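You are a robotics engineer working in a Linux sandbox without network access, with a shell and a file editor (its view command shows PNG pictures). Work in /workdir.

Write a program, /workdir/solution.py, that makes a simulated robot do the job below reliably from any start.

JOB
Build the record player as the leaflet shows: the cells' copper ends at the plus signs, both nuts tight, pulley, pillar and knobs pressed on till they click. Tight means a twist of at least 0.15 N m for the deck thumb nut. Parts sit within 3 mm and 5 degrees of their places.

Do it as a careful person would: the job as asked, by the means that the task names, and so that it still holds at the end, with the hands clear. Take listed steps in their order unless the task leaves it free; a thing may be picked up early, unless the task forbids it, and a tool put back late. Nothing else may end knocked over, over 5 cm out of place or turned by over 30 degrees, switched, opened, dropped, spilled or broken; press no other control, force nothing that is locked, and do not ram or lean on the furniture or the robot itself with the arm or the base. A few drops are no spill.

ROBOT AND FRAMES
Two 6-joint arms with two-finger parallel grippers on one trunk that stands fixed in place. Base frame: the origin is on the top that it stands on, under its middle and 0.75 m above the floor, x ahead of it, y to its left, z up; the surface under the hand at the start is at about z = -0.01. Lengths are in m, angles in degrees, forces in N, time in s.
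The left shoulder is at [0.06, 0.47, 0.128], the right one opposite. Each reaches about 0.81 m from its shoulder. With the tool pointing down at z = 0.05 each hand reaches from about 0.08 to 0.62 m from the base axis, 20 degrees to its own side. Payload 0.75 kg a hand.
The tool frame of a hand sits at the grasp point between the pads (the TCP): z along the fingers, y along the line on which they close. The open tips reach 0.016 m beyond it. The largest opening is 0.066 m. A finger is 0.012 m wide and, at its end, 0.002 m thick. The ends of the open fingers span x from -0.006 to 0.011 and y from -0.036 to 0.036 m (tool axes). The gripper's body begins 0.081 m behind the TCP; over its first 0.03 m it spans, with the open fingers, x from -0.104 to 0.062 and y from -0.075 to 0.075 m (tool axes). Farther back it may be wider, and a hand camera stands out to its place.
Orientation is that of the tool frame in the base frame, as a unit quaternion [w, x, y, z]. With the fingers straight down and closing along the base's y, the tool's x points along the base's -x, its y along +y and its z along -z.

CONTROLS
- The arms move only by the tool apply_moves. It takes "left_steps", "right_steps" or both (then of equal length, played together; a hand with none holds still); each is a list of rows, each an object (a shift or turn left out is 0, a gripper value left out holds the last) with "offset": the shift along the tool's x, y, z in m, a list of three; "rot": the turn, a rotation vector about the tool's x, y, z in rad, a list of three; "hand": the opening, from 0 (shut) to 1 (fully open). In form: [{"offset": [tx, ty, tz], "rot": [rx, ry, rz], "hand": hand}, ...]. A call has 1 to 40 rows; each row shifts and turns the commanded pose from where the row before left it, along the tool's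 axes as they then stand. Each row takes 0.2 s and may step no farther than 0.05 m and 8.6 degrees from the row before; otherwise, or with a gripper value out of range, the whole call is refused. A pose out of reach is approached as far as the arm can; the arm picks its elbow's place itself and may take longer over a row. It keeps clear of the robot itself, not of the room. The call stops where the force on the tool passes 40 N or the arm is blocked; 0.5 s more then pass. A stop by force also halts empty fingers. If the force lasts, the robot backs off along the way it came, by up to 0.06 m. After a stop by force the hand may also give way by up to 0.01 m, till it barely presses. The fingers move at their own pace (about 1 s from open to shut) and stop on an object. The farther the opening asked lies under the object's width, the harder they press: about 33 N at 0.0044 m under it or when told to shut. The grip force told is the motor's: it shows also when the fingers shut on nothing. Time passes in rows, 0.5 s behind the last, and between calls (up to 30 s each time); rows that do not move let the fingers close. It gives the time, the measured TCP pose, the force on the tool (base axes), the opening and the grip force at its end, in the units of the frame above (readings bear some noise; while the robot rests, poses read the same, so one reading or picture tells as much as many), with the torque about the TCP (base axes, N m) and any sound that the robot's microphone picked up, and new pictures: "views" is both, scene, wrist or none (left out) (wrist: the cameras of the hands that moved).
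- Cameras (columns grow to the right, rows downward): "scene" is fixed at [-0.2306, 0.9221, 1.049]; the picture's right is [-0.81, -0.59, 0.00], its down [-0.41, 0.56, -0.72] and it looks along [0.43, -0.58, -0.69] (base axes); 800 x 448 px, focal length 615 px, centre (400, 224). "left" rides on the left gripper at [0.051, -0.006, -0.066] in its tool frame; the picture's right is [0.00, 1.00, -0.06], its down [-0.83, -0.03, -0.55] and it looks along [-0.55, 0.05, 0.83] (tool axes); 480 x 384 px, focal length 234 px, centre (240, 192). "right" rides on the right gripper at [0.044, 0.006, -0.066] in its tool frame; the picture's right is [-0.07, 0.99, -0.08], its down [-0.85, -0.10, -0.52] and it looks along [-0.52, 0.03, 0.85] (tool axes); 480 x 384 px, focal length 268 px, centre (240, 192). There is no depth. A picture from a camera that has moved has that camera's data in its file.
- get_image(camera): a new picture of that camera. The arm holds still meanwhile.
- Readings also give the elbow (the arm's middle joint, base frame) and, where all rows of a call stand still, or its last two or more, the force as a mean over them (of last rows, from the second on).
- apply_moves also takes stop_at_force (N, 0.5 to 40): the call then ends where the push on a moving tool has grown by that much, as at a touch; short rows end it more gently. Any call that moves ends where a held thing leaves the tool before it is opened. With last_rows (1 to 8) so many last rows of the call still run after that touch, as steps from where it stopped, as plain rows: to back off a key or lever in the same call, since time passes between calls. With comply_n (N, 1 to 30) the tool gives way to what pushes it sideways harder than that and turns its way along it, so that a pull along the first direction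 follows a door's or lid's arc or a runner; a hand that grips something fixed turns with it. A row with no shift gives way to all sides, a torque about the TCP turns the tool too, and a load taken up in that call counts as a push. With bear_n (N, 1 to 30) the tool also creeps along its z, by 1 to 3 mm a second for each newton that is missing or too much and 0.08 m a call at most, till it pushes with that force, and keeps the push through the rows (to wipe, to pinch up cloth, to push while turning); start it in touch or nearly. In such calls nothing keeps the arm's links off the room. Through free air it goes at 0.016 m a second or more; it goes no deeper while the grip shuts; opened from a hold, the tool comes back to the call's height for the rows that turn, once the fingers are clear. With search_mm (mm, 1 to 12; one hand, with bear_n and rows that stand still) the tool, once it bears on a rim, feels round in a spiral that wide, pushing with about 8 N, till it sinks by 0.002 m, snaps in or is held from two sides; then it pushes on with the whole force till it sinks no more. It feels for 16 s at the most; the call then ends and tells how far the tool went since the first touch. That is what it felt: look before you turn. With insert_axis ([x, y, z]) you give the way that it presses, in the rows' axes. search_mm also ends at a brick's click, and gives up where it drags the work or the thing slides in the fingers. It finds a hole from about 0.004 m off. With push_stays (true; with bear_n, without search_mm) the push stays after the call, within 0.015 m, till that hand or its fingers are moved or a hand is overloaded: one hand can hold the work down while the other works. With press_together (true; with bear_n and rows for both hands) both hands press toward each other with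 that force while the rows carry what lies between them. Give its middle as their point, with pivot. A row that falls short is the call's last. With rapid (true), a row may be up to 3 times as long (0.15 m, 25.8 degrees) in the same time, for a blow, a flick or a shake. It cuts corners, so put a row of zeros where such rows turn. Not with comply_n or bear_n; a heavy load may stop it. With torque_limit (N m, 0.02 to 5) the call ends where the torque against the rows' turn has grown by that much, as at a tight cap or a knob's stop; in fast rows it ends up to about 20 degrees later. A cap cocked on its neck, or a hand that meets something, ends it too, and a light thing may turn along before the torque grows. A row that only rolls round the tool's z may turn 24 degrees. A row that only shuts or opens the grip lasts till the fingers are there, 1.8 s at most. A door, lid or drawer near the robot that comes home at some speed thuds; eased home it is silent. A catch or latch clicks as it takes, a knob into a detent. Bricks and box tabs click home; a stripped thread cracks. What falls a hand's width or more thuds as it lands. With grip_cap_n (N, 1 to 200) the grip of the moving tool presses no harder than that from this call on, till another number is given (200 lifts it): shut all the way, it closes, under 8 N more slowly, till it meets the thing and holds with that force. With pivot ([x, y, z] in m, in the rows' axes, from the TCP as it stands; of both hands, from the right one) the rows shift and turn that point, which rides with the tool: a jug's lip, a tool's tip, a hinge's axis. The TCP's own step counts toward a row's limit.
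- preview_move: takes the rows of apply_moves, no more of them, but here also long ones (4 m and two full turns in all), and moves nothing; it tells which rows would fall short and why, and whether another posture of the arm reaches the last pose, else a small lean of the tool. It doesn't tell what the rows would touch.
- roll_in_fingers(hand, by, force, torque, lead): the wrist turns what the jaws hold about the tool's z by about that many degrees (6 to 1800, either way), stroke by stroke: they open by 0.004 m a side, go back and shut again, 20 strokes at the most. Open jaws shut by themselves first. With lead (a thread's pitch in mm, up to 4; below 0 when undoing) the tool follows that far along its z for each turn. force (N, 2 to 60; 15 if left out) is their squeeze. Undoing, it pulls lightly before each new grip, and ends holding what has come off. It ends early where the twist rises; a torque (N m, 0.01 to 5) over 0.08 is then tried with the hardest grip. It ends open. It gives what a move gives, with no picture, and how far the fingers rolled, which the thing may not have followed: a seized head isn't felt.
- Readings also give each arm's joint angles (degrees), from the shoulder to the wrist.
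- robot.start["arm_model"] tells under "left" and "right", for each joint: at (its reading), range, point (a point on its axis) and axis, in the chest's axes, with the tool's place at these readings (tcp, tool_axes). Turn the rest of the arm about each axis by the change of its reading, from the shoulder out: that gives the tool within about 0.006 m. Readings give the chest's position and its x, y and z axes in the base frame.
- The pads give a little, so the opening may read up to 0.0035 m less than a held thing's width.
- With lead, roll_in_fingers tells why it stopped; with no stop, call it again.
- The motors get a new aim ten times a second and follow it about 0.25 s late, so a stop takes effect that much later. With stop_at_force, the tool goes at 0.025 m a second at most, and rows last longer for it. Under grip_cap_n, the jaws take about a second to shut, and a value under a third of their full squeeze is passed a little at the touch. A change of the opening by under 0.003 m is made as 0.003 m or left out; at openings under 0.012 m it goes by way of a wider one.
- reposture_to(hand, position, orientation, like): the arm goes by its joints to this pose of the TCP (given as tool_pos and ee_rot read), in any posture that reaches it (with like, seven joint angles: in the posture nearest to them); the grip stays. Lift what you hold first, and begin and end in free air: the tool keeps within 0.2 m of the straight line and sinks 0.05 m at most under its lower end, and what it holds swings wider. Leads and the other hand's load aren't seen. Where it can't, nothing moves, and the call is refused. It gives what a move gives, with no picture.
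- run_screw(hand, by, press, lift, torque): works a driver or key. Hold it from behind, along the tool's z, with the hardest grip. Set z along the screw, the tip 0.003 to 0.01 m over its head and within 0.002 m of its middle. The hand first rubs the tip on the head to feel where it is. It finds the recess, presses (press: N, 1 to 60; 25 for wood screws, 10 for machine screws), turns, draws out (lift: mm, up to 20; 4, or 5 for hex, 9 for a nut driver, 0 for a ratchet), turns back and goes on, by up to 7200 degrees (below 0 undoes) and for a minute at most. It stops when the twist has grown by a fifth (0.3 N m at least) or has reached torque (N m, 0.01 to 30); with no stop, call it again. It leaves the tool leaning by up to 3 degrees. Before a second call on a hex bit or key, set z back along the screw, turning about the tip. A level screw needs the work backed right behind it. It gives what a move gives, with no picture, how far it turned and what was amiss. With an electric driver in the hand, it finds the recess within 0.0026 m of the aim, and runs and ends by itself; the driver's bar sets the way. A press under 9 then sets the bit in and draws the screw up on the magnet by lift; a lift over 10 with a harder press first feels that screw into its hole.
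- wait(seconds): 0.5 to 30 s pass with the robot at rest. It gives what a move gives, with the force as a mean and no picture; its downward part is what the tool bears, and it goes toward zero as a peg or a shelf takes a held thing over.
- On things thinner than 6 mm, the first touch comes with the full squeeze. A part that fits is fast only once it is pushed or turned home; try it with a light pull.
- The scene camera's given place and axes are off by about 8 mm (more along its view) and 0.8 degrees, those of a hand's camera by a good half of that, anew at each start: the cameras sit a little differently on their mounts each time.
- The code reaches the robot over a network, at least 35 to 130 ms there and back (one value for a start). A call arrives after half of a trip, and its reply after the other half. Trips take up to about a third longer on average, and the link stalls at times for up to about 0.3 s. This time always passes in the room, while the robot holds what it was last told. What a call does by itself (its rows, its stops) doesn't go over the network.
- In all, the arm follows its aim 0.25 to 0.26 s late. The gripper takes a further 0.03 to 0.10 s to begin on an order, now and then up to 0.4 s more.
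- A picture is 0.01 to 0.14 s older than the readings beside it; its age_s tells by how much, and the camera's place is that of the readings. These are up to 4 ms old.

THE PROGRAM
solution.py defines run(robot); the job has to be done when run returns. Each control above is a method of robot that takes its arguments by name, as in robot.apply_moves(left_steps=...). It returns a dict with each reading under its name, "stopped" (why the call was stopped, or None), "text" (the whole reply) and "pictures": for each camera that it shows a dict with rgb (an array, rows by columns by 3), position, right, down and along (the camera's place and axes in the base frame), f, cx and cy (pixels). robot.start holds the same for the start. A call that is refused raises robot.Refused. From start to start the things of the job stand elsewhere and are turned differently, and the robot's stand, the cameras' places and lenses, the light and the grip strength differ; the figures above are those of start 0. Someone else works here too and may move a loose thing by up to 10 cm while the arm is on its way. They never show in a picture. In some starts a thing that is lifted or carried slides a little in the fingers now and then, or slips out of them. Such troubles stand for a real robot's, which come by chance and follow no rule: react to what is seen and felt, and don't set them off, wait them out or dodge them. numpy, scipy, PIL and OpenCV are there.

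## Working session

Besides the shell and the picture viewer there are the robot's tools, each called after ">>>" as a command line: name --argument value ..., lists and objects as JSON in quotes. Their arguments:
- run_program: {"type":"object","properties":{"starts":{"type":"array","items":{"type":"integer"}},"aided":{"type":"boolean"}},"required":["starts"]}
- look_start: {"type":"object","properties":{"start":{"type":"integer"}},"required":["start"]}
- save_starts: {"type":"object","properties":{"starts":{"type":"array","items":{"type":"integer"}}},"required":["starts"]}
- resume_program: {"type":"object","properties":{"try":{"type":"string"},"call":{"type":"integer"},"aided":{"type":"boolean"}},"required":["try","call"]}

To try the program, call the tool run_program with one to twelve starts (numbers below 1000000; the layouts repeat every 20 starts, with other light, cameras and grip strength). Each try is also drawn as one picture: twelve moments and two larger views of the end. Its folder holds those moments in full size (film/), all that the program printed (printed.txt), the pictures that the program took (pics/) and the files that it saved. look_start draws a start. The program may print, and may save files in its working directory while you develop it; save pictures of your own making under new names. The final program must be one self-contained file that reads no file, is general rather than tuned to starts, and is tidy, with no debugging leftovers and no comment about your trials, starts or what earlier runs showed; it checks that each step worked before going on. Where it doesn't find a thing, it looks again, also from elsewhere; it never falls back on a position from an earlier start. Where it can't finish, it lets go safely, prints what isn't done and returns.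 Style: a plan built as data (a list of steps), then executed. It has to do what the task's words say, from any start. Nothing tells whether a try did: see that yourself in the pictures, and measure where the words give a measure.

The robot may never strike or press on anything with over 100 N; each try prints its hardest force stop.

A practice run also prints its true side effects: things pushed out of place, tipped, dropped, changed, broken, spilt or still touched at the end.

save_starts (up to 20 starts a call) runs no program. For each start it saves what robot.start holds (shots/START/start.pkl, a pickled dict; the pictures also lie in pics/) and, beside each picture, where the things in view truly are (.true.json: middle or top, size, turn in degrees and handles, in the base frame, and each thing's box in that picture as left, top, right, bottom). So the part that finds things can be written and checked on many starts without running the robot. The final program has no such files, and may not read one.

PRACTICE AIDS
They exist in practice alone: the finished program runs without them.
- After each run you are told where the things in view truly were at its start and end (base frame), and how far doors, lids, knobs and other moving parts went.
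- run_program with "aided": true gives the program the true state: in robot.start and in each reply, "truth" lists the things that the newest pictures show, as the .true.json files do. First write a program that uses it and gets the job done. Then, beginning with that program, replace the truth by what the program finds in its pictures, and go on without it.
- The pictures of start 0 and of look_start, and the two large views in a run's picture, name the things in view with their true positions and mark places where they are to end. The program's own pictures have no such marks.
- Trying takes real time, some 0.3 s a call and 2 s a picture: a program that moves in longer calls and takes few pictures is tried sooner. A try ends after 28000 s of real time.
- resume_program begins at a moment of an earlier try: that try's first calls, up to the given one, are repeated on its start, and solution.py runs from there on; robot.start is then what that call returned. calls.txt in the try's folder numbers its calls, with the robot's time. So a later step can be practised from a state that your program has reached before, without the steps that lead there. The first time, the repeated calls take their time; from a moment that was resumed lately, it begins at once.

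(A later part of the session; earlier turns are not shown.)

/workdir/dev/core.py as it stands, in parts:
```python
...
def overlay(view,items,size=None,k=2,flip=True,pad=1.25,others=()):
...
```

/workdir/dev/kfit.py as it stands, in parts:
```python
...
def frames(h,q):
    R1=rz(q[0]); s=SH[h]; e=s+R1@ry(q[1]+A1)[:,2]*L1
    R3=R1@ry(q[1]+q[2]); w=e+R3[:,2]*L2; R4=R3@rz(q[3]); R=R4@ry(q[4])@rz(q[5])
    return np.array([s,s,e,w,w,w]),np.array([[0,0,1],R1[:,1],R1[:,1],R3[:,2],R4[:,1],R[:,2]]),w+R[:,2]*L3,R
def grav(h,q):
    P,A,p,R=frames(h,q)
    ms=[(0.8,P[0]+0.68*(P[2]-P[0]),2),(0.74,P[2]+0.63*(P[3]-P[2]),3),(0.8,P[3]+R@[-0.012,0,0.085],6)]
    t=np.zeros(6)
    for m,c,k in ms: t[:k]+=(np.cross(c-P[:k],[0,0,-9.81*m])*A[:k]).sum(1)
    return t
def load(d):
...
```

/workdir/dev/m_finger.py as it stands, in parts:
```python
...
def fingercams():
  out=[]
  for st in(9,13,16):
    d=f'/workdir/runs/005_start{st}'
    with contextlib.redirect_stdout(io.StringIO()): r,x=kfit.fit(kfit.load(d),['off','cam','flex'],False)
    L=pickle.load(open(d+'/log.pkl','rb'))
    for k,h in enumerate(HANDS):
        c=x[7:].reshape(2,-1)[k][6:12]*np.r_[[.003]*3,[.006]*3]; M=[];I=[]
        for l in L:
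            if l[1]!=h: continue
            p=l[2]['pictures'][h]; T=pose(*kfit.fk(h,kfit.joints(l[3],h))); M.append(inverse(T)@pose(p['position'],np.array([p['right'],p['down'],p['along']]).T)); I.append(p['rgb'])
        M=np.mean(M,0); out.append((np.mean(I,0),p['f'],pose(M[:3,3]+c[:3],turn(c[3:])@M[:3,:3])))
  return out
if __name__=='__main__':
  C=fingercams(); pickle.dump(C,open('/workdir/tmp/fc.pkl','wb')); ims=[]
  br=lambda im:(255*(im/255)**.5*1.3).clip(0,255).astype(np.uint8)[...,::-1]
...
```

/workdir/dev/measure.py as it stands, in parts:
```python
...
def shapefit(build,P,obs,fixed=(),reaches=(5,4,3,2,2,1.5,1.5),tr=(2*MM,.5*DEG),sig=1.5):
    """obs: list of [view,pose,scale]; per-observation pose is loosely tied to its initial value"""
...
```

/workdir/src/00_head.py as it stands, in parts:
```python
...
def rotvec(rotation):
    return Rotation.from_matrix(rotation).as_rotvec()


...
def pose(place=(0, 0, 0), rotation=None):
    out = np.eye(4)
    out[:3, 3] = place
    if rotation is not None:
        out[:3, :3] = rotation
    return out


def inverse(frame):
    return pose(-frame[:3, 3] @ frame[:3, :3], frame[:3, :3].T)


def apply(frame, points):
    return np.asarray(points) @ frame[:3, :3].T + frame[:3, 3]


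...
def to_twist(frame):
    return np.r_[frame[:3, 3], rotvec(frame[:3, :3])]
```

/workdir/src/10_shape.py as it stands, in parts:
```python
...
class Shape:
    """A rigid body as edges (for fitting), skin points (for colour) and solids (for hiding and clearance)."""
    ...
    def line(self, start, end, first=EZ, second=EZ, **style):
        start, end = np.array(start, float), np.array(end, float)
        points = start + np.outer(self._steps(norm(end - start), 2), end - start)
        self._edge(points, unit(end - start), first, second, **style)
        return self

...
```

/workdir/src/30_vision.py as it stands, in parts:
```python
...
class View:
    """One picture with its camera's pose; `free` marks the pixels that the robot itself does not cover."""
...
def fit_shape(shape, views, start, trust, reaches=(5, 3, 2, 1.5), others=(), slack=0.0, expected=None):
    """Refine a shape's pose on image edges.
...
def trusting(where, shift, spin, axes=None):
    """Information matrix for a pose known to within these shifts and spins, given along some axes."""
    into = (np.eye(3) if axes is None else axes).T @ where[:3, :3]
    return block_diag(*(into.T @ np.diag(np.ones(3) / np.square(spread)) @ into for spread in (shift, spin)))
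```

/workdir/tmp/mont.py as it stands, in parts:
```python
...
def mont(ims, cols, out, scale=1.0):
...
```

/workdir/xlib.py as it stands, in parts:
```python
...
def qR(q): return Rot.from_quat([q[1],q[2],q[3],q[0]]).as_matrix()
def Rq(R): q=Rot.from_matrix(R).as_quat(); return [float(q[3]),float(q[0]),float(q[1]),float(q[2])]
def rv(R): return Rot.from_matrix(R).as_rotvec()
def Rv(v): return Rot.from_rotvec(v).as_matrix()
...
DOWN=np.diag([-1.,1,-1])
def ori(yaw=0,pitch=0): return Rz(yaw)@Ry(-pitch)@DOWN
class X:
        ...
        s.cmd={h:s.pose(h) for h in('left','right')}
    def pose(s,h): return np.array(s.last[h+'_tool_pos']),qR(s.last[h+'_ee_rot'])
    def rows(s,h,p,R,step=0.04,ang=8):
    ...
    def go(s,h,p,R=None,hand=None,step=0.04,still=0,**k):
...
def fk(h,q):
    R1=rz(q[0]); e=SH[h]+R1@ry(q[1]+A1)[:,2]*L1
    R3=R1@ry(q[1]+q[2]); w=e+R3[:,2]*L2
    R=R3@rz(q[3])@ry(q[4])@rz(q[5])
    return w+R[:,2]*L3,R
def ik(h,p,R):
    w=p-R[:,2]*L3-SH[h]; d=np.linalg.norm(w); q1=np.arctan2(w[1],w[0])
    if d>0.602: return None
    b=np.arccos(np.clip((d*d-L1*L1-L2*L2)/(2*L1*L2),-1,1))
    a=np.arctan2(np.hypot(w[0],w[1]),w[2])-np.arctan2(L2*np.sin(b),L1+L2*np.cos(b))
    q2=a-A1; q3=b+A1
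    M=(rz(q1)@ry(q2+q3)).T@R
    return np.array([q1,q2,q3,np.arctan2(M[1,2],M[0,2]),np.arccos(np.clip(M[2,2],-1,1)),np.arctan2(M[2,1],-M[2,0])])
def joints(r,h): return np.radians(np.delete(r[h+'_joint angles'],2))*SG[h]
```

View /workdir/tmp/a.png

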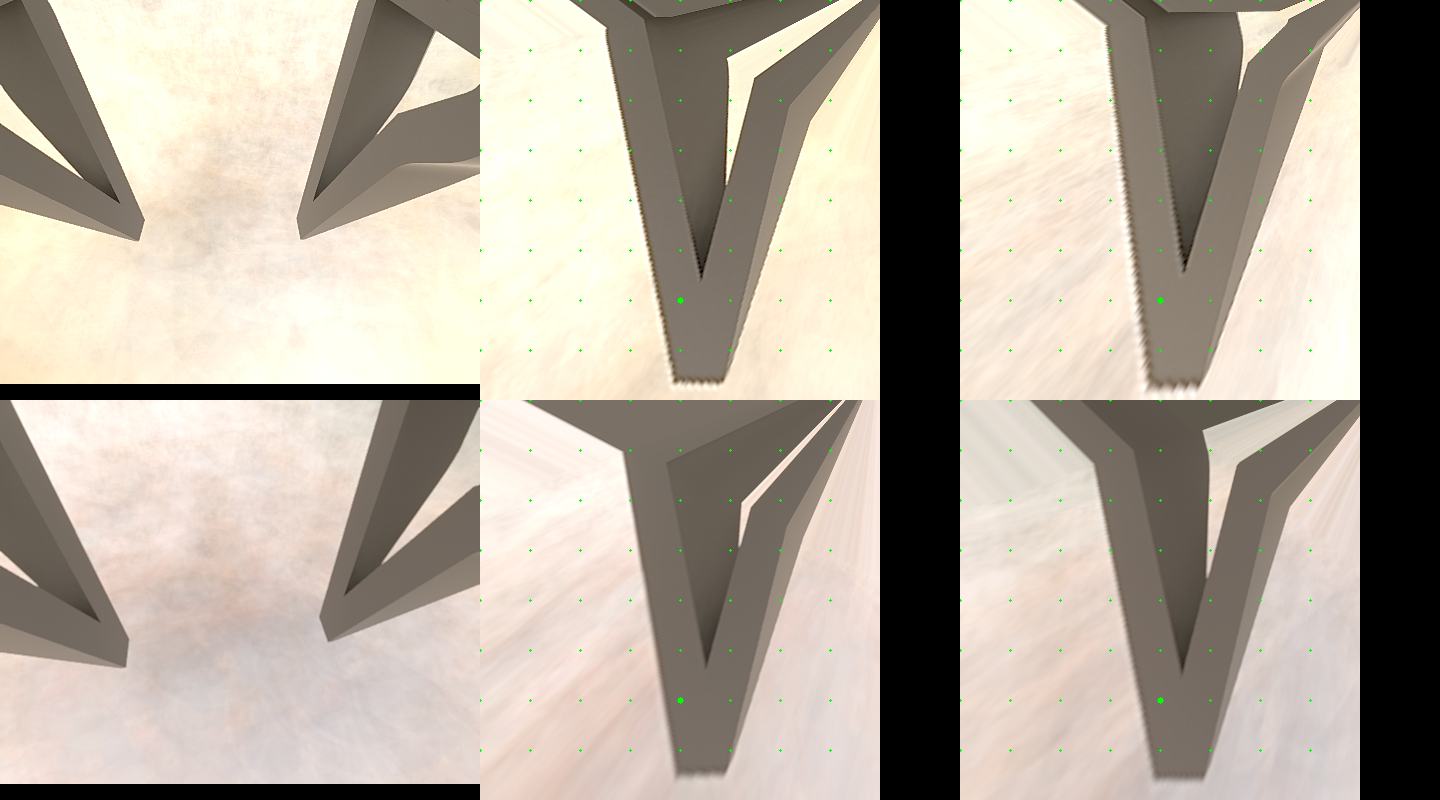

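View /workdir/tmp/b.png

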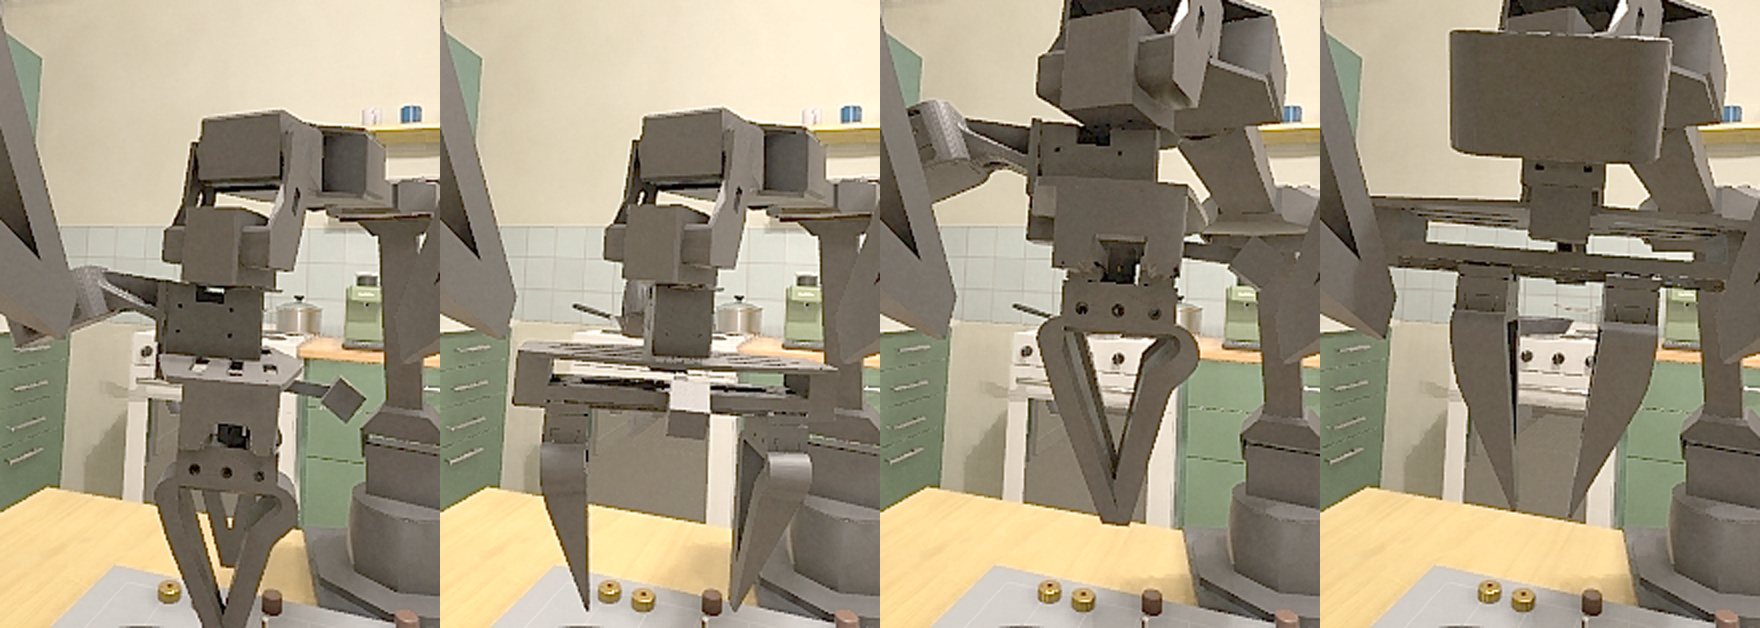

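```bash
cd /workdir/dev; cat > m_finger2.py <<'E'
from measure import *
from types import SimpleNamespace as NS
def fing(P,s):
    p=NS(**P); sh=Shape(1,1.5)
    for k in(1,-1):
        y=k*p.y; Y=k*(p.y+p.dy)
        sh.line((p.x0,y,p.z),(p.x1,y,p.z)).line((p.x0,y,p.z),(p.x2,Y,-35))
        sh.line((p.x1,y+k*p.t0,p.z),(p.x3,Y+k*p.t1,-20))
        sh.line((p.x1*.6+p.x3*.4,y,p.z*.6-8),(p.x3,Y,-20),crease=.3)
        sh.line((p.vx,y,p.vz),(p.v0,Y,-30),crease=.5).line((p.vx,y,p.vz),(p.v1,Y,-35))
    return sh
P=dict(y=33,dy=0,z=16,x0=-2,x1=8,x2=-11.3,t0=1.2,x3=17,t1=12,vx=4.3,vz=-5.5,v0=-1,v1=12)
obs=[[View(im.round(),f,(240,192),T),np.eye(4),1] for im,f,T in pickle.load(open('/workdir/tmp/fc.pkl','rb'))]
P1=shapefit(fing,P,obs,('y','dy'),(8,6,5,4,3,3,2,2,2,1.5,1.5),tr=(.7*MM,.15*DEG),sig=3)
for o in obs: print(to_twist(o[1])*np.repeat([1000,1/DEG],3))
ims=[overlay(o[0],[(fing(P1,1),o[1])],k=1) for o in obs[:2]]
obs=[]
for st in range(20):
    d=pickle.load(open(f'/workdir/shots/{st}/start.pkl','rb'))
    for h in HANDS:
        m=d['arm_model'][h]; T=pose(d[h+'_tool_pos'],np.array(m['tool_axes']).T); p=d['pictures'][h]
        T=pose(d[h+'_tool_pos'],vw.qR(d[h+'_ee_rot']))
        obs.append([View(p['rgb'],p['f'],(240,192),inverse(T)@pose(p['position'],np.array([p['right'],p['down'],p['along']]).T)),np.eye(4),1])
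D=[]
for v,T,_ in obs:
    f=fit_shape(fing(P1,1),[v],T,trusting(T,3*MM,.4*DEG),(24,16,10,6,4,2,1.5)); D.append(np.r_[(apply(inverse(f.pose),v.pose[:3,3])-v.pose[:3,3])*1000,rotvec(f.pose[:3,:3])/DEG,f.support])
D=np.array(D); print(np.median(D,0),D.mean(0),D.std(0),np.sort(D[:,6])[:10])
mont(ims,2,'/workdir/tmp/a.png')
E
python3 m_finger2.py
```

```text
support 0.00 z=16.00? x0=-2.00? x1=8.00? x2=-11.30? t0=1.20? x3=17.00? t1=12.00? vx=4.30? vz=-5.50? v0=-1.00? v1=12.00?
[0. 0. 0. 0. 0. 0.]
[0. 0. 0. 0. 0. 0.]
[0. 0. 0. 0. 0. 0.]
[0. 0. 0. 0. 0. 0.]
[0. 0. 0. 0. 0. 0.]
[0. 0. 0. 0. 0. 0.]
[0. 0. 0. 0. 0. 0. 0.] [0. 0. 0. 0. 0. 0. 0.] [0. 0. 0. 0. 0. 0. 0.] [0. 0. 0. 0. 0. 0. 0. 0. 0. 0.]
```

View /workdir/tmp/a.png

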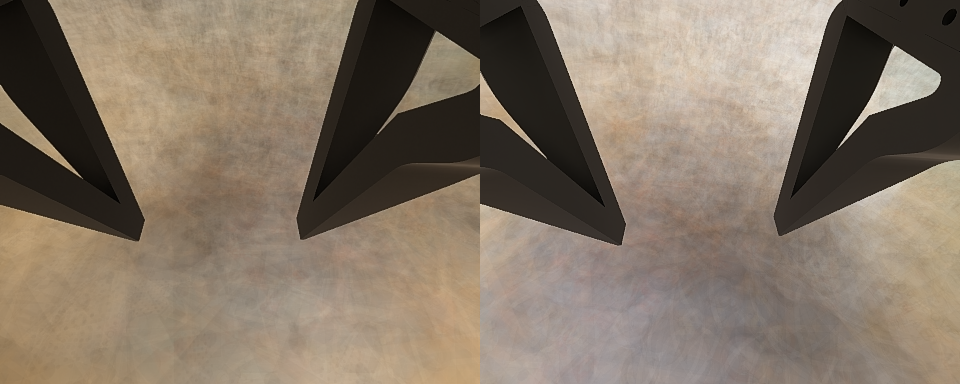

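```bash
cd /workdir/dev; python3 - <<'E'
s=open('m_finger2.py').read()
s=s.replace("        y=k*p.y;","        n0=len(sh.edges); y=k*p.y;").replace("    return sh\n","        sh.edges[n0:,6:12]=np.tile(-k*EY,2)\n    return sh\n")
open('m_finger2.py','w').write(s)
E
python3 m_finger2.py
```

```text
support 0.87 z=15.85? x0=-1.48? x1=8.78? x2=-9.60? t0=0.69? x3=17.71? t1=11.66? vx=4.72? vz=-5.28? v0=0.24? v1=13.20?
[-0.43 -0.24  0.96 -0.44  0.04 -0.26]
[ 0.34 -0.08  0.9   0.05 -0.22  0.28]
[-0.   -0.68 -0.37 -0.44  0.   -0.28]
[-0.07  0.34 -0.09  0.19  0.52  0.1 ]
[ 0.2   0.22 -1.46 -0.3  -0.4   0.08]
[ 0.31 -0.36  0.01  0.31 -0.05  0.29]
[0.29 0.21 0.26 0.25 0.22 0.14 0.87] [ 0.2   0.01 -0.41  0.17  0.12  0.16  0.75] [2.42 2.09 3.52 0.6  0.51 0.45 0.22] [0.27 0.27 0.3  0.31 0.4  0.41 0.42 0.49 0.5  0.54]
```

View /workdir/tmp/a.png

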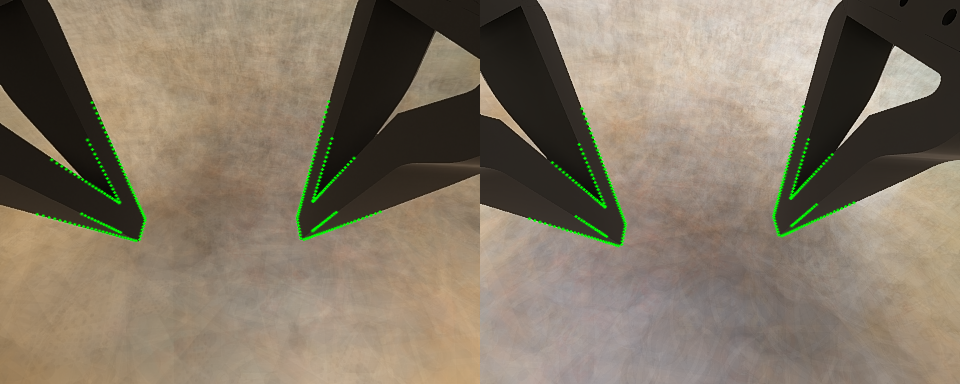

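```bash
cd /workdir
cat > body.py <<'E'
def run(robot):
    x=X(robot); h='right'; np.set_printoptions(precision=2,suppress=True,linewidth=200)
    known=set(robot.start)|{'right_mean force','left_mean force'}
    def mv(tag,rows,**k):
        x.last=r=robot.apply_moves(right_steps=rows,**k); p,R=x.cmd[h]
        for a in rows: p=p+R@a.get('offset',[0,0,0]); R=R@Rv(a.get('rot',[0,0,0]))
        x.cmd[h]=(p,R); rep(tag)
    def rep(tag):
        r=x.last; p,R=x.cmd[h]
        print(tag,r['t'],'z%.1f'%(r[h+'_tool_pos'][2]*1000),((x.pose(h)[0]-p)*1000).round(1),np.degrees(ik(h,p,R)-joints(r,h)).round(1),r[h+'_ft_force'],r['stopped'] or '',{k:v for k,v in r.items() if k not in known and 'allow' not in k} or '')
    import contextlib
    with contextlib.redirect_stdout(open('out.txt','w')):
        x.go(h,[0.48,-0.45,0.1],ori(0))
        def repost():
            x.last=robot.reposture_to(hand=h,position=[0.48,-0.45,0.1],orientation=Rq(ori(0)),like=x.last[h+'_joint angles']); x.cmd[h]=(np.array([0.48,-0.45,0.1]),ori(0)); rep('repost')
        repost(); mv('zero',[{}])
        for i in range(5): mv('tiny',[{'offset':[1e-5*(-1)**i,0,0]}])
        for i in range(4): mv('tiny8',[{'offset':[1e-4*(-1)**j,0,0]} for j in range(8)])
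        for i in range(8): mv('y.3',[{'offset':[0,3e-4,0]}])
        for i in range(4): mv('z20',[{'offset':[0,0,0.02*(-1)**i]}])
        for i in range(4): mv('z20 slow',[{'offset':[0,0,0.002*(-1)**i]}]*10)
        W=[]
        for g in(.8,.6,.4,.2,.1,.5,0): r=robot.apply_moves(right_steps=[{'hand':g},{}]); W.append((g,r[h+'_grip_width'],r[h+'_grip_force'],r['t']))
        print(W)
        mv('down',[{'offset':[0,0,0.035]}]*2)
        for i in range(9): mv('press',[{'offset':[0,0,0.004]}]*2+[{},{}])
        mv('wait',[{}]*10)
        for i in range(4): mv('up',[{'offset':[0,0,-0.009]}]*2+[{},{}])
        mv('stopat',[{'offset':[0,0,0.004]}]*20,stop_at_force=8)
        x.cmd[h]=x.pose(h); mv('zero',[{}]); mv('up',[{'offset':[0,0,-0.02]}]); mv('dn',[{'offset':[0,0,0.01]}])
        mv('bear',[{}]*10,bear_n=10); mv('zero',[{}]*3);mv('bear',[{}]*20,bear_n=25); mv('zero',[{}]*3); mv('up',[{'offset':[0,0,-0.02]}]*4)
        repost()
E
cat xlib.py body.py > solution.py
```

```text
(no output)
```

>>> run_program --starts '[1]' --aided true

```text
start 1: the program ran to its end; ended at 86 s after 60 calls; force stops 2, the hardest at 49 N; side effects: none; picture: runs/006_start1/film.png
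truly, at the start (base frame, m): record player case middle [0.36, -0.003, 0.032], turned -101.0 degrees; turntable motor middle [0.148, -0.153, 0.027], turned -103.0 degrees; small loudspeaker middle [0.135, -0.229, 0.015], turned -103.0 degrees; baby cell middle [0.136, 0.177, 0.003], turned -40.0 degrees; baby cell middle [0.128, 0.102, 0.003], turned 74.0 degrees; deck plate middle [0.377, 0.273, 0.026], turned 168.0 degrees; idler wheel middle [0.215, -0.222, 0.007], turned -103.0 degrees; turntable platter middle [0.321, -0.241, 0.014], turned 120.0 degrees; tone arm middle [0.238, 0.007, 0.011], turned 167.0 degrees; counterweight middle [0.32, 0.167, 0.011], turned 167.0 degrees; deck thumb nut middle [0.282, -0.368, 0.008], turned 71.0 degrees; deck thumb nut middle [0.316, -0.377, 0.008], turned -98.0 degrees; motor pulley middle [0.224, -0.161, 0.008], turned -103.0 degrees; tone arm pillar middle [0.224, -0.289, 0.021], turned -172.0 degrees; push-on control cap middle [0.091, -0.354, 0.01], turned -34.0 degrees; push-on control cap middle [0.215, -0.372, 0.01], turned -97.0 degrees
truly, at the end (base frame, m): record player case middle [0.36, -0.003, 0.032], turned -101.0 degrees; turntable motor middle [0.148, -0.153, 0.027], turned -103.0 degrees; small loudspeaker middle [0.135, -0.229, 0.015], turned -103.0 degrees; baby cell middle [0.136, 0.177, 0.003], turned -40.0 degrees; baby cell middle [0.128, 0.102, 0.003], turned 74.0 degrees; deck plate middle [0.377, 0.273, 0.026], turned 168.0 degrees; idler wheel middle [0.215, -0.222, 0.007], turned -103.0 degrees; turntable platter middle [0.321, -0.241, 0.014], turned 120.0 degrees; tone arm middle [0.238, 0.007, 0.011], turned 167.0 degrees; counterweight middle [0.32, 0.167, 0.011], turned 167.0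 degrees; deck thumb nut middle [0.282, -0.368, 0.008], turned 71.0 degrees; deck thumb nut middle [0.316, -0.377, 0.008], turned -98.0 degrees; motor pulley middle [0.224, -0.161, 0.008], turned -103.0 degrees; tone arm pillar middle [0.224, -0.289, 0.021], turned -172.0 degrees; push-on control cap middle [0.091, -0.354, 0.01], turned -34.0 degrees; push-on control cap middle [0.215, -0.372, 0.01], turned -97.0 degrees
```

```bash
cd /workdir; cut -c1-330 runs/006_start1/out.txt
```

```text
right t 2.0 cmd [ 0.48 -0.45  0.1 ] err mm [-5.3  3.2 -0.9] deg [0.57 0.69 0.  ] F [-7.2, -0.3, -0.5] w 0.066 
repost 2.8 z94.3 [-4.3  1.  -5.7] [-0.2 -0.3 -0.7  0.1 -0.1  0.1] [-5.9, -0.4, 0.5]  
zero 3.6 z93.9 [-4.4  0.8 -6.1] [-0.2 -0.4 -0.7  0.2 -0.1  0.1] [-5.6, -0.9, -0.1]  
tiny 4.3 z93.9 [-4.4  0.8 -6.1] [-0.2 -0.4 -0.7  0.2 -0.1  0.1] [-5.7, -1.2, -0.7]  
tiny 5.1 z93.9 [-4.4  0.8 -6.1] [-0.2 -0.4 -0.7  0.2 -0.1  0.1] [-5.8, -0.3, 0.4]  
tiny 5.9 z93.9 [-4.4  0.8 -6.1] [-0.2 -0.4 -0.7  0.2 -0.1  0.1] [-6.4, 0.0, -0.9]  
tiny 6.7 z93.9 [-4.4  0.8 -6.1] [-0.2 -0.4 -0.7  0.2 -0.1  0.1] [-6.1, 0.1, 0.5]  
tiny 7.5 z93.9 [-4.4  0.8 -6.1] [-0.2 -0.4 -0.7  0.2 -0.1  0.1] [-6.3, -1.0, -0.2]  
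tiny8 9.7 z93.3 [-4.5  0.7 -6.7] [-0.2 -0.4 -0.7  0.2 -0.1  0.1] [-6.3, -0.1, -0.4]  
tiny8 11.9 z93.2 [-4.2  0.7 -6.8] [-0.2 -0.5 -0.7  0.2 -0.1  0.1] [-6.2, -0.7, -0.3]  
tiny8 14.1 z92.9 [-4.1  0.7 -7.1] [-0.2 -0.5 -0.7  0.2 -0.   0.1] [-6.5, -0.5, -0.9]  
tiny8 16.2 z92.9 [-4.1  0.7 -7.1] [-0.2 -0.5 -0.7  0.2 -0.   0.1] [-5.5, -0.2, -1.4]  
y.3 17.0 z92.9 [-4.1  0.4 -7.1] [-0.1 -0.5 -0.7  0.2 -0.   0.1] [-5.0, 0.1, -0.9]  
y.3 17.8 z92.9 [-4.1  0.1 -7.1] [-0.1 -0.5 -0.7  0.2 -0.   0.1] [-4.4, -1.3, 0.1]  
y.3 18.6 z92.9 [-4.1 -0.2 -7.1] [-0.1 -0.5 -0.7  0.2 -0.   0.1] [-3.7, 0.9, 0.1]  
y.3 19.4 z92.9 [-4.1 -0.5 -7.1] [-0.  -0.5 -0.7  0.2 -0.   0.2] [-3.6, -0.4, 0.7]  
y.3 20.1 z92.9 [-4.1 -0.8 -7.1] [ 0.  -0.5 -0.7  0.2 -0.   0.2] [-3.9, -1.3, 0.3]  
y.3 20.9 z92.9 [-4.1 -1.1 -7.1] [ 0.1 -0.5 -0.7  0.2 -0.   0.2] [-5.5, -1.1, -0.1]  
y.3 21.7 z92.9 [-4.1 -1.4 -7.1] [ 0.1 -0.5 -0.7  0.2 -0.   0.2] [-6.7, -1.1, -0.5]  
y.3 22.5 z92.9 [-4.1 -1.4 -7.1] [ 0.2 -0.5 -0.7  0.2  0.   0.2] [-4.5, -0.9, 0.0]  
z20 23.3 z77.5 [-2.  -1.2 -2.5] [ 0.1 -0.2 -0.3  0.2 -0.1  0.1] [1.2, -1.3, 3.6]  
z20 24.1 z83.0 [ -6.4  -1.4 -17. ] [ 0.1 -1.6 -1.2  0.2  0.3  0.1] [0.4, 0.4, -4.5]  
z20 24.9 z77.7 [-1.4 -0.9 -2.3] [ 0.1 -0.2 -0.1  0.2 -0.2  0.1] [0.6, -0.3, 2.3]  
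z20 25.6 z84.6 [ -4.7  -1.3 -15.4] [ 0.1 -1.7 -0.7  0.2  0.   0.1] [-0.8, -0.9, -3.6]  
z20 slow 28.2 z76.4 [-0.6 -1.  -3.6] [ 0.1 -0.4 -0.1  0.2 -0.   0.1] [1.4, -0.8, 2.4]  
z20 slow 30.8 z82.8 [ -5.9  -1.2 -17.2] [ 0.1 -1.7 -1.1  0.2  0.2  0.1] [0.4, 0.3, -3.5]  
z20 slow 33.4 z76.9 [-0.7 -1.2 -3.1] [ 0.1 -0.4  0.   0.1 -0.1  0.1] [0.6, -0.7, 2.6]  
z20 slow 36.0 z83.3 [ -5.8  -1.4 -16.7] [ 0.1 -1.7 -1.   0.2  0.1  0.1] [-0.6, 0.5, -4.6]  
[(0.8, 0.053, 0.0, 37.2), (0.6, 0.0401, 0.2, 38.4), (0.4, 0.0259, 0.1, 39.5), (0.2, 0.013, 0.0, 40.7), (0.1, 0.006, 0.2, 41.9), (0.5, 0.0331, 0.1, 44.1), (0, 0.0, 24.6, 45.7)]
down 46.7 z28.8 [ 0.2 -0.2 -1.2] [ 0.1 -0.5  0.6 -0.1 -0.8  0.1] [1.2, -1.2, 2.8]  
press 48.1 z19.8 [-1.8 -0.2 -2.2] [ 0.1 -0.3 -0.  -0.1 -0.2  0.1] [0.9, 0.5, 1.6]  
press 49.5 z11.5 [-2.1 -0.3 -2.5] [ 0.1 -0.3 -0.1 -0.1 -0.3  0.1] [-0.4, -0.3, 1.9]  
press 50.8 z7.0 [-1.6 -0.1  1. ] [ 0.1 -0.   0.2 -0.1 -0.8  0.1] [-0.7, -0.6, 6.9]  
press 52.2 z6.8 [-1.7 -0.1  8.8] [ 0.1  0.9  0.3 -0.1 -1.7  0.1] [-5.7, -1.6, 21.5]  
press 53.6 z6.6 [-1.7 -0.1 16.6] [ 0.1  1.9  0.5 -0.1 -2.8  0.1] [-12.4, 0.1, 38.1]  
press 54.5 z7.1 [-1.6 -6.2 25.1] [ 0.8  3.   0.8  0.3 -4.1  0.1] [-0.1, -2.3, 1.9] stopped in row 2 (right hand): the force on the tool passed its limit at 49 N (the readings are from after the stop); the commanded pose is now the measured one {'stops so far': '1, the hardest at 49 N', 'stopped in row 2 (right hand)': 'the force
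press 55.8 z6.9 [-1.3 -1.4 32.9] [ 0.3  3.9  1.1 -0.1 -5.1  0.2] [-4.6, -0.8, 10.8]  {'stops so far': '1, the hardest at 49 N'}
press 57.2 z6.7 [-1.3 -1.4 40.7] [ 0.3  4.9  1.3 -0.1 -6.2  0.2] [-11.8, -1.1, 25.2]  {'stops so far': '1, the hardest at 49 N'}
press 58.4 z6.9 [-1.3 -1.4 48.9] [ 0.3  6.   1.3 -0.1 -7.2  0.2] [-2.7, 0.5, 0.8] stopped in row 3 (right hand): the force on the tool passed its limit at 46 N (the readings are from after the stop); the commanded pose is now the measured one {'stops so far': '2, the hardest at 49 N', 'stopped in row 3 (right hand)': 'the force 
wait 61.0 z7.0 [-1.3 -1.4 49. ] [ 0.3  6.   1.3 -0.2 -7.2  0.2] [-3.1, 0.4, 0.8]  {'stops so far': '2, the hardest at 49 N'}
up 62.4 z16.7 [-5.9 -1.8 40.7] [ 0.3  4.7  1.4 -0.2 -7.6  0.2] [-0.1, -0.7, -3.2]  {'stops so far': '2, the hardest at 49 N'}
up 63.8 z33.2 [-6.3 -1.7 39.2] [ 0.3  4.4  1.7 -0.2 -7.4  0.2] [0.4, 0.0, -4.3]  {'stops so far': '2, the hardest at 49 N'}
up 65.1 z51.0 [-4.7 -1.7 39. ] [ 0.3  3.8  2.4 -0.2 -7.5  0.2] [0.5, 0.6, -3.3]  {'stops so far': '2, the hardest at 49 N'}
up 66.5 z69.9 [-5.3 -2.  39.9] [ 0.3  3.6  3.  -0.2 -8.   0.2] [-0.1, -0.5, -4.5]  {'stops so far': '2, the hardest at 49 N'}
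stopat 71.5 z7.0 [ 1.  -1.5 57. ] [ 0.3  6.9  1.6 -0.2 -8.   0.2] [-2.4, -0.6, 0.8] stopped in row 20 (right hand): the force on the tool changed by as much as was asked; the commanded pose now lies on the row's line, as far along as the tool got {'stops so far': '2, the hardest at 49 N', 'stopped in row 20 (right hand)': "the f
zero 72.2 z7.0 [0. 0. 0.] [-0.1  0.  -0.   0.1  0.   0. ] [-2.2, -0.6, 1.2]  {'stops so far': '2, the hardest at 49 N'}
up 73.0 z17.9 [-4.3 -0.  -9.1] [-0.1 -0.9 -0.5  0.   0.2  0. ] [0.2, -0.3, -3.9]  {'stops so far': '2, the hardest at 49 N'}
dn 73.8 z18.6 [0.2 0.2 1.6] [-0.1  0.2  0.1  0.  -0.2  0. ] [-1.9, -0.1, 1.3]  {'stops so far': '2, the hardest at 49 N'}
bear 76.4 z6.9 [  3.5   0.4 -10.1] [-0.1 -1.2 -0.2  0.   2.2  0. ] [-0.1, -0.8, 10.1]  {'stops so far': '2, the hardest at 49 N'}
zero 77.6 z6.9 [  3.5   0.4 -10.1] [-0.1 -1.2 -0.2  0.   2.2  0. ] [0.2, 0.9, 9.7]  {'stops so far': '2, the hardest at 49 N'}
bear 82.2 z6.8 [  3.5   0.4 -10.2] [-0.1 -1.2 -0.3 -0.1  2.3  0. ] [-9.4, -0.1, 27.6]  {'stops so far': '2, the hardest at 49 N'}
zero 83.3 z6.8 [  3.5   0.4 -10.2] [-0.1 -1.2 -0.3 -0.1  2.3  0. ] [-9.9, 0.7, 25.4]  {'stops so far': '2, the hardest at 49 N'}
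up 84.7 z60.7 [ -2.1  -0.2 -36.3] [-0.1 -2.9 -3.1  0.1  5.1  0.1] [-0.5, 0.7, -4.1]  {'stops so far': '2, the hardest at 49 N'}
repost 85.6 z83.4 [ -5.7   0.4 -16.6] [-0.1 -1.8 -0.8 -0.1 -0.1 -0.2] [-0.3, 0.4, -4.0]  {'stops so far': '2, the hardest at 49 N'}
```

```bash
cd /workdir; cat > dev/fric.py <<'E'
from kfit import *
def T4(p,R): T=np.eye(4);T[:3,:3]=R;T[:3,3]=p;return T
for st in(9,13,16):
  S,n0=pickle.load(open(f'/workdir/runs/005_start{st}/sys.pkl','rb')); d=pickle.load(open(f'/workdir/shots/{st}/start.pkl','rb'))
  for h in('left','right'):
    D=[s for s in S[:n0] if s[0]==h]; T0=T4(np.array(d[h+'_tool_pos']),qR(d[h+'_ee_rot']))
    rel=[np.linalg.inv(T0)@T4(*fk(h,s[1])) for s in D]; M=np.array([joints(s[2],h) for s in D]); G=np.array([grav(h,q) for q in M])
    sg=np.sign(np.diff(M,axis=0)); ok=abs(np.diff(M,axis=0))>.03
    tau=[]
    for s,q in zip(D,M):
        P,A,p,R=frames(h,q); tau.append(np.cross(A,p-P)@s[2][h+'_ft_force']+A@s[2][h+'_ft_torque'])
    tau=np.array(tau)[1:]
    def f(x,show=False):
        A=T4(T0[:3,3]+x[:3],Rv(x[3:])@DOWN); Q=np.array([ik(h,(A@r)[:3,3],(A@r)[:3,:3]) for r in rel]); E=np.degrees(M-Q)[1:]; out=[];txt=''
        for j in range(6):
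            X=np.c_[G[1:,j],-sg[:,j],-sg[:,j]*abs(G[1:,j])][ok[:,j]]; y=E[ok[:,j],j]; c=np.linalg.solve(X.T@X+np.diag([.003,0,.01]),X.T@y); out.append(y-X@c)
            k=np.polyfit(np.radians(E[:,j]-c[0]*G[1:,j]),tau[:,j],1)[0]
            txt+=f' |{c[0]:5.2f} {c[1]:5.2f} {c[2]:5.2f} s{out[-1].std():.2f} k{k:3.0f}'
        if show: print(st,h[0],(x[:3]*1000).round(0),np.degrees(x[3:]).round(1),'\n   ',txt)
        return np.concatenate(out)
    f(least_squares(f,np.zeros(6),x_scale=.001,method='lm').x,True)
print(G[:4])
E
sed -i 's/if d>0.602: return None/if d>0.6058: d=0.6058/' xlib.py; cd dev; python3 fric.py
```

```text
9 l [-1.  2. 10.] [ 0.2  0.2 -0.5] 
     | 0.00  0.19  0.00 s0.18 k 20 | 0.15  0.33  0.05 s0.27 k-43 | 0.06 -1.96  0.65 s0.47 k163 | 0.72  0.11 -0.44 s0.13 k  5 | 0.40  0.07  0.29 s0.30 k-30 |-0.67  0.27  0.34 s0.22 k 10
9 r [0. 1. 6.] [-0.   0.1  0.1] 
     | 0.00  0.29  0.00 s0.19 k 10 | 0.17 -0.05  0.11 s0.19 k-40 | 0.16 -0.62  0.32 s0.30 k198 | 0.93 -0.00  0.92 s0.18 k -3 | 1.23  0.09 -0.13 s0.21 k-80 |-1.00  0.41  0.82 s0.26 k  9
13 l [-1. -0.  6.] [ 0.2  0.2 -0.1] 
     | 0.00  0.14  0.00 s0.19 k 31 | 0.15  0.17  0.07 s0.18 k-34 | 0.13  1.52 -0.29 s0.36 k186 | 0.93  0.13 -0.48 s0.19 k  2 | 0.24  0.21 -0.40 s0.27 k-55 |-1.02  0.32 -0.68 s0.26 k  7
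13 r [0. 0. 7.] [ 0.3 -0.3  0.2] 
     | 0.00  0.25  0.00 s0.16 k  9 | 0.18  0.13  0.08 s0.21 k-16 | 0.20  1.81 -0.38 s0.35 k170 | 1.87  0.06 -0.19 s0.16 k  2 | 0.82  0.13 -0.36 s0.22 k  8 |-0.77  0.40 -0.26 s0.23 k  9
16 l [-0.  0.  8.] [ 0.   0.1 -0.7] 
     | 0.00  0.14  0.00 s0.15 k 11 | 0.12  0.18  0.06 s0.16 k-46 | 0.16 -0.12  0.17 s0.22 k246 | 1.18  0.14 -0.41 s0.16 k-13 | 0.50  0.06  0.75 s0.20 k-57 | 1.77  0.38  0.00 s0.18 k 10
16 r [-1. -0.  7.] [ 0.  -0.1  0.2] 
     | 0.00  0.22  0.00 s0.14 k 30 | 0.15  0.41  0.04 s0.14 k-19 | 0.19  0.15  0.10 s0.21 k211 | 0.66  0.09  0.44 s0.16 k -3 | 0.84  0.11 -0.08 s0.19 k-116 |-0.99  0.31 -0.04 s0.20 k  8
[[ 0.    4.42  3.57  0.14 -0.   -0.01]
 [ 0.    4.82  3.79  0.01  0.11  0.  ]
 [ 0.    7.7   3.75  0.02  0.08  0.  ]
 [ 0.    7.2   3.91 -0.06  0.21  0.  ]]
```

```bash
cd /workdir/dev; cat > fric2.py <<'E'
from kfit import *
def T4(p,R): T=np.eye(4);T[:3,:3]=R;T[:3,3]=p;return T
for st in(9,13,16):
    S,n0=pickle.load(open(f'/workdir/runs/005_start{st}/sys.pkl','rb')); h='right'
    for a,b in((7,15),(22,31),(55,63),(71,79)):
        E=np.array([np.r_[(s[2][h+'_tool_pos']-fk(h,s[1])[0])*1000,np.degrees(rv(qR(s[2][h+'_ee_rot'])@fk(h,s[1])[1].T))] for s in S[n0+a:n0+b]])
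        print(st,a,E.std(0), E[:,4] if st==9 else '')
d=pickle.load(open(f'/workdir/shots/{st}/start.pkl','rb')); R0=qR(d[h+'_ee_rot'])
for s in S[n0+55:n0+63]+S[n0+71:n0+79]:
    R=DOWN@R0.T@fk(h,s[1])[1]; Rm=qR(s[2][h+'_ee_rot'])
    print(Rot.from_matrix(R@DOWN).as_euler('xyz',True),Rot.from_matrix(Rm@DOWN).as_euler('xyz',True),s[2][h+'_ee_rot'])
E
python3 fric2.py
```

```text
9 7 [0.26 0.34 0.57 0.19 0.12 0.1 ] [-0.79 -0.73 -1.01 -0.76 -0.62 -0.78 -0.89 -0.64]
9 22 [0.36 0.27 0.38 0.14 0.09 0.09] [0.87 0.82 0.87 0.82 0.97 0.94 1.12 0.95 0.9 ]
9 55 [0.4  0.75 1.23 0.16 0.26 0.11] [-0.7   0.04 -0.45 -0.29 -0.5  -0.91 -0.51 -0.4 ]
9 71 [0.65 0.62 1.2  0.26 0.22 0.07] [1.   1.27 0.86 1.08 1.26 1.07 0.58 1.22]
13 7 [0.51 0.23 0.37 0.1  0.13 0.08] 
13 22 [0.19 0.32 0.34 0.1  0.12 0.07] 
13 55 [0.55 0.75 0.74 0.14 0.2  0.04] 
13 71 [0.81 0.55 1.09 0.25 0.22 0.09] 
16 7 [0.46 0.4  0.38 0.14 0.15 0.11] 
16 22 [0.4  0.37 0.37 0.12 0.06 0.09] 
16 55 [0.91 0.47 1.14 0.31 0.22 0.09] 
16 71 [0.57 0.52 1.38 0.22 0.16 0.08] 
[ 0.98 -8.9  49.55] [ 0.89 -8.23 49.37] [0.062, -0.417, 0.906, 0.037]
[ 1.15 -8.45 49.51] [ 1.04 -7.92 49.25] [0.059, -0.416, 0.906, 0.037]
[ 1.32 -8.   49.48] [ 1.43 -7.34 49.29] [0.053, -0.417, 0.907, 0.038]
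[ 1.49 -7.54 49.44] [ 1.43 -5.96 49.31] [0.042, -0.417, 0.907, 0.033]
[ 1.65 -7.09 49.4 ] [ 1.38 -5.8  49.16] [0.041, -0.416, 0.908, 0.032]
[ 1.82 -6.63 49.37] [ 1.36 -5.55 49.42] [0.039, -0.418, 0.907, 0.031]
[ 1.97 -6.18 49.34] [ 1.92 -5.17 49.25] [0.034, -0.417, 0.908, 0.034]
[ 2.13 -5.72 49.31] [ 1.97 -5.06 49.14] [0.033, -0.416, 0.908, 0.034]
[ 0.62 -9.8  49.63] [ 0.76 -6.8  49.85] [0.051, -0.421, 0.905, 0.031]
[  0.44 -10.25  49.67] [ 0.36 -7.12 49.87] [0.055, -0.421, 0.905, 0.029]
[  0.25 -10.7   49.71] [ 0.36 -7.38 49.87] [0.057, -0.421, 0.905, 0.03]
[  0.07 -11.14  49.76] [ 0.38 -8.4  50.02] [0.065, -0.422, 0.904, 0.034]
[ -0.13 -11.59  49.8 ] [ 0.12 -8.42 50.09] [0.066, -0.422, 0.903, 0.032]
[ -0.32 -12.03  49.85] [-0.19 -8.78 50.21] [0.07, -0.423, 0.903, 0.031]
[ -0.52 -12.48  49.9 ] [-0.31 -9.35 50.02] [0.075, -0.421, 0.903, 0.032]
[ -0.72 -12.92  49.95] [ -0.56 -10.38  50.2 ] [0.084, -0.422, 0.902, 0.034]
```

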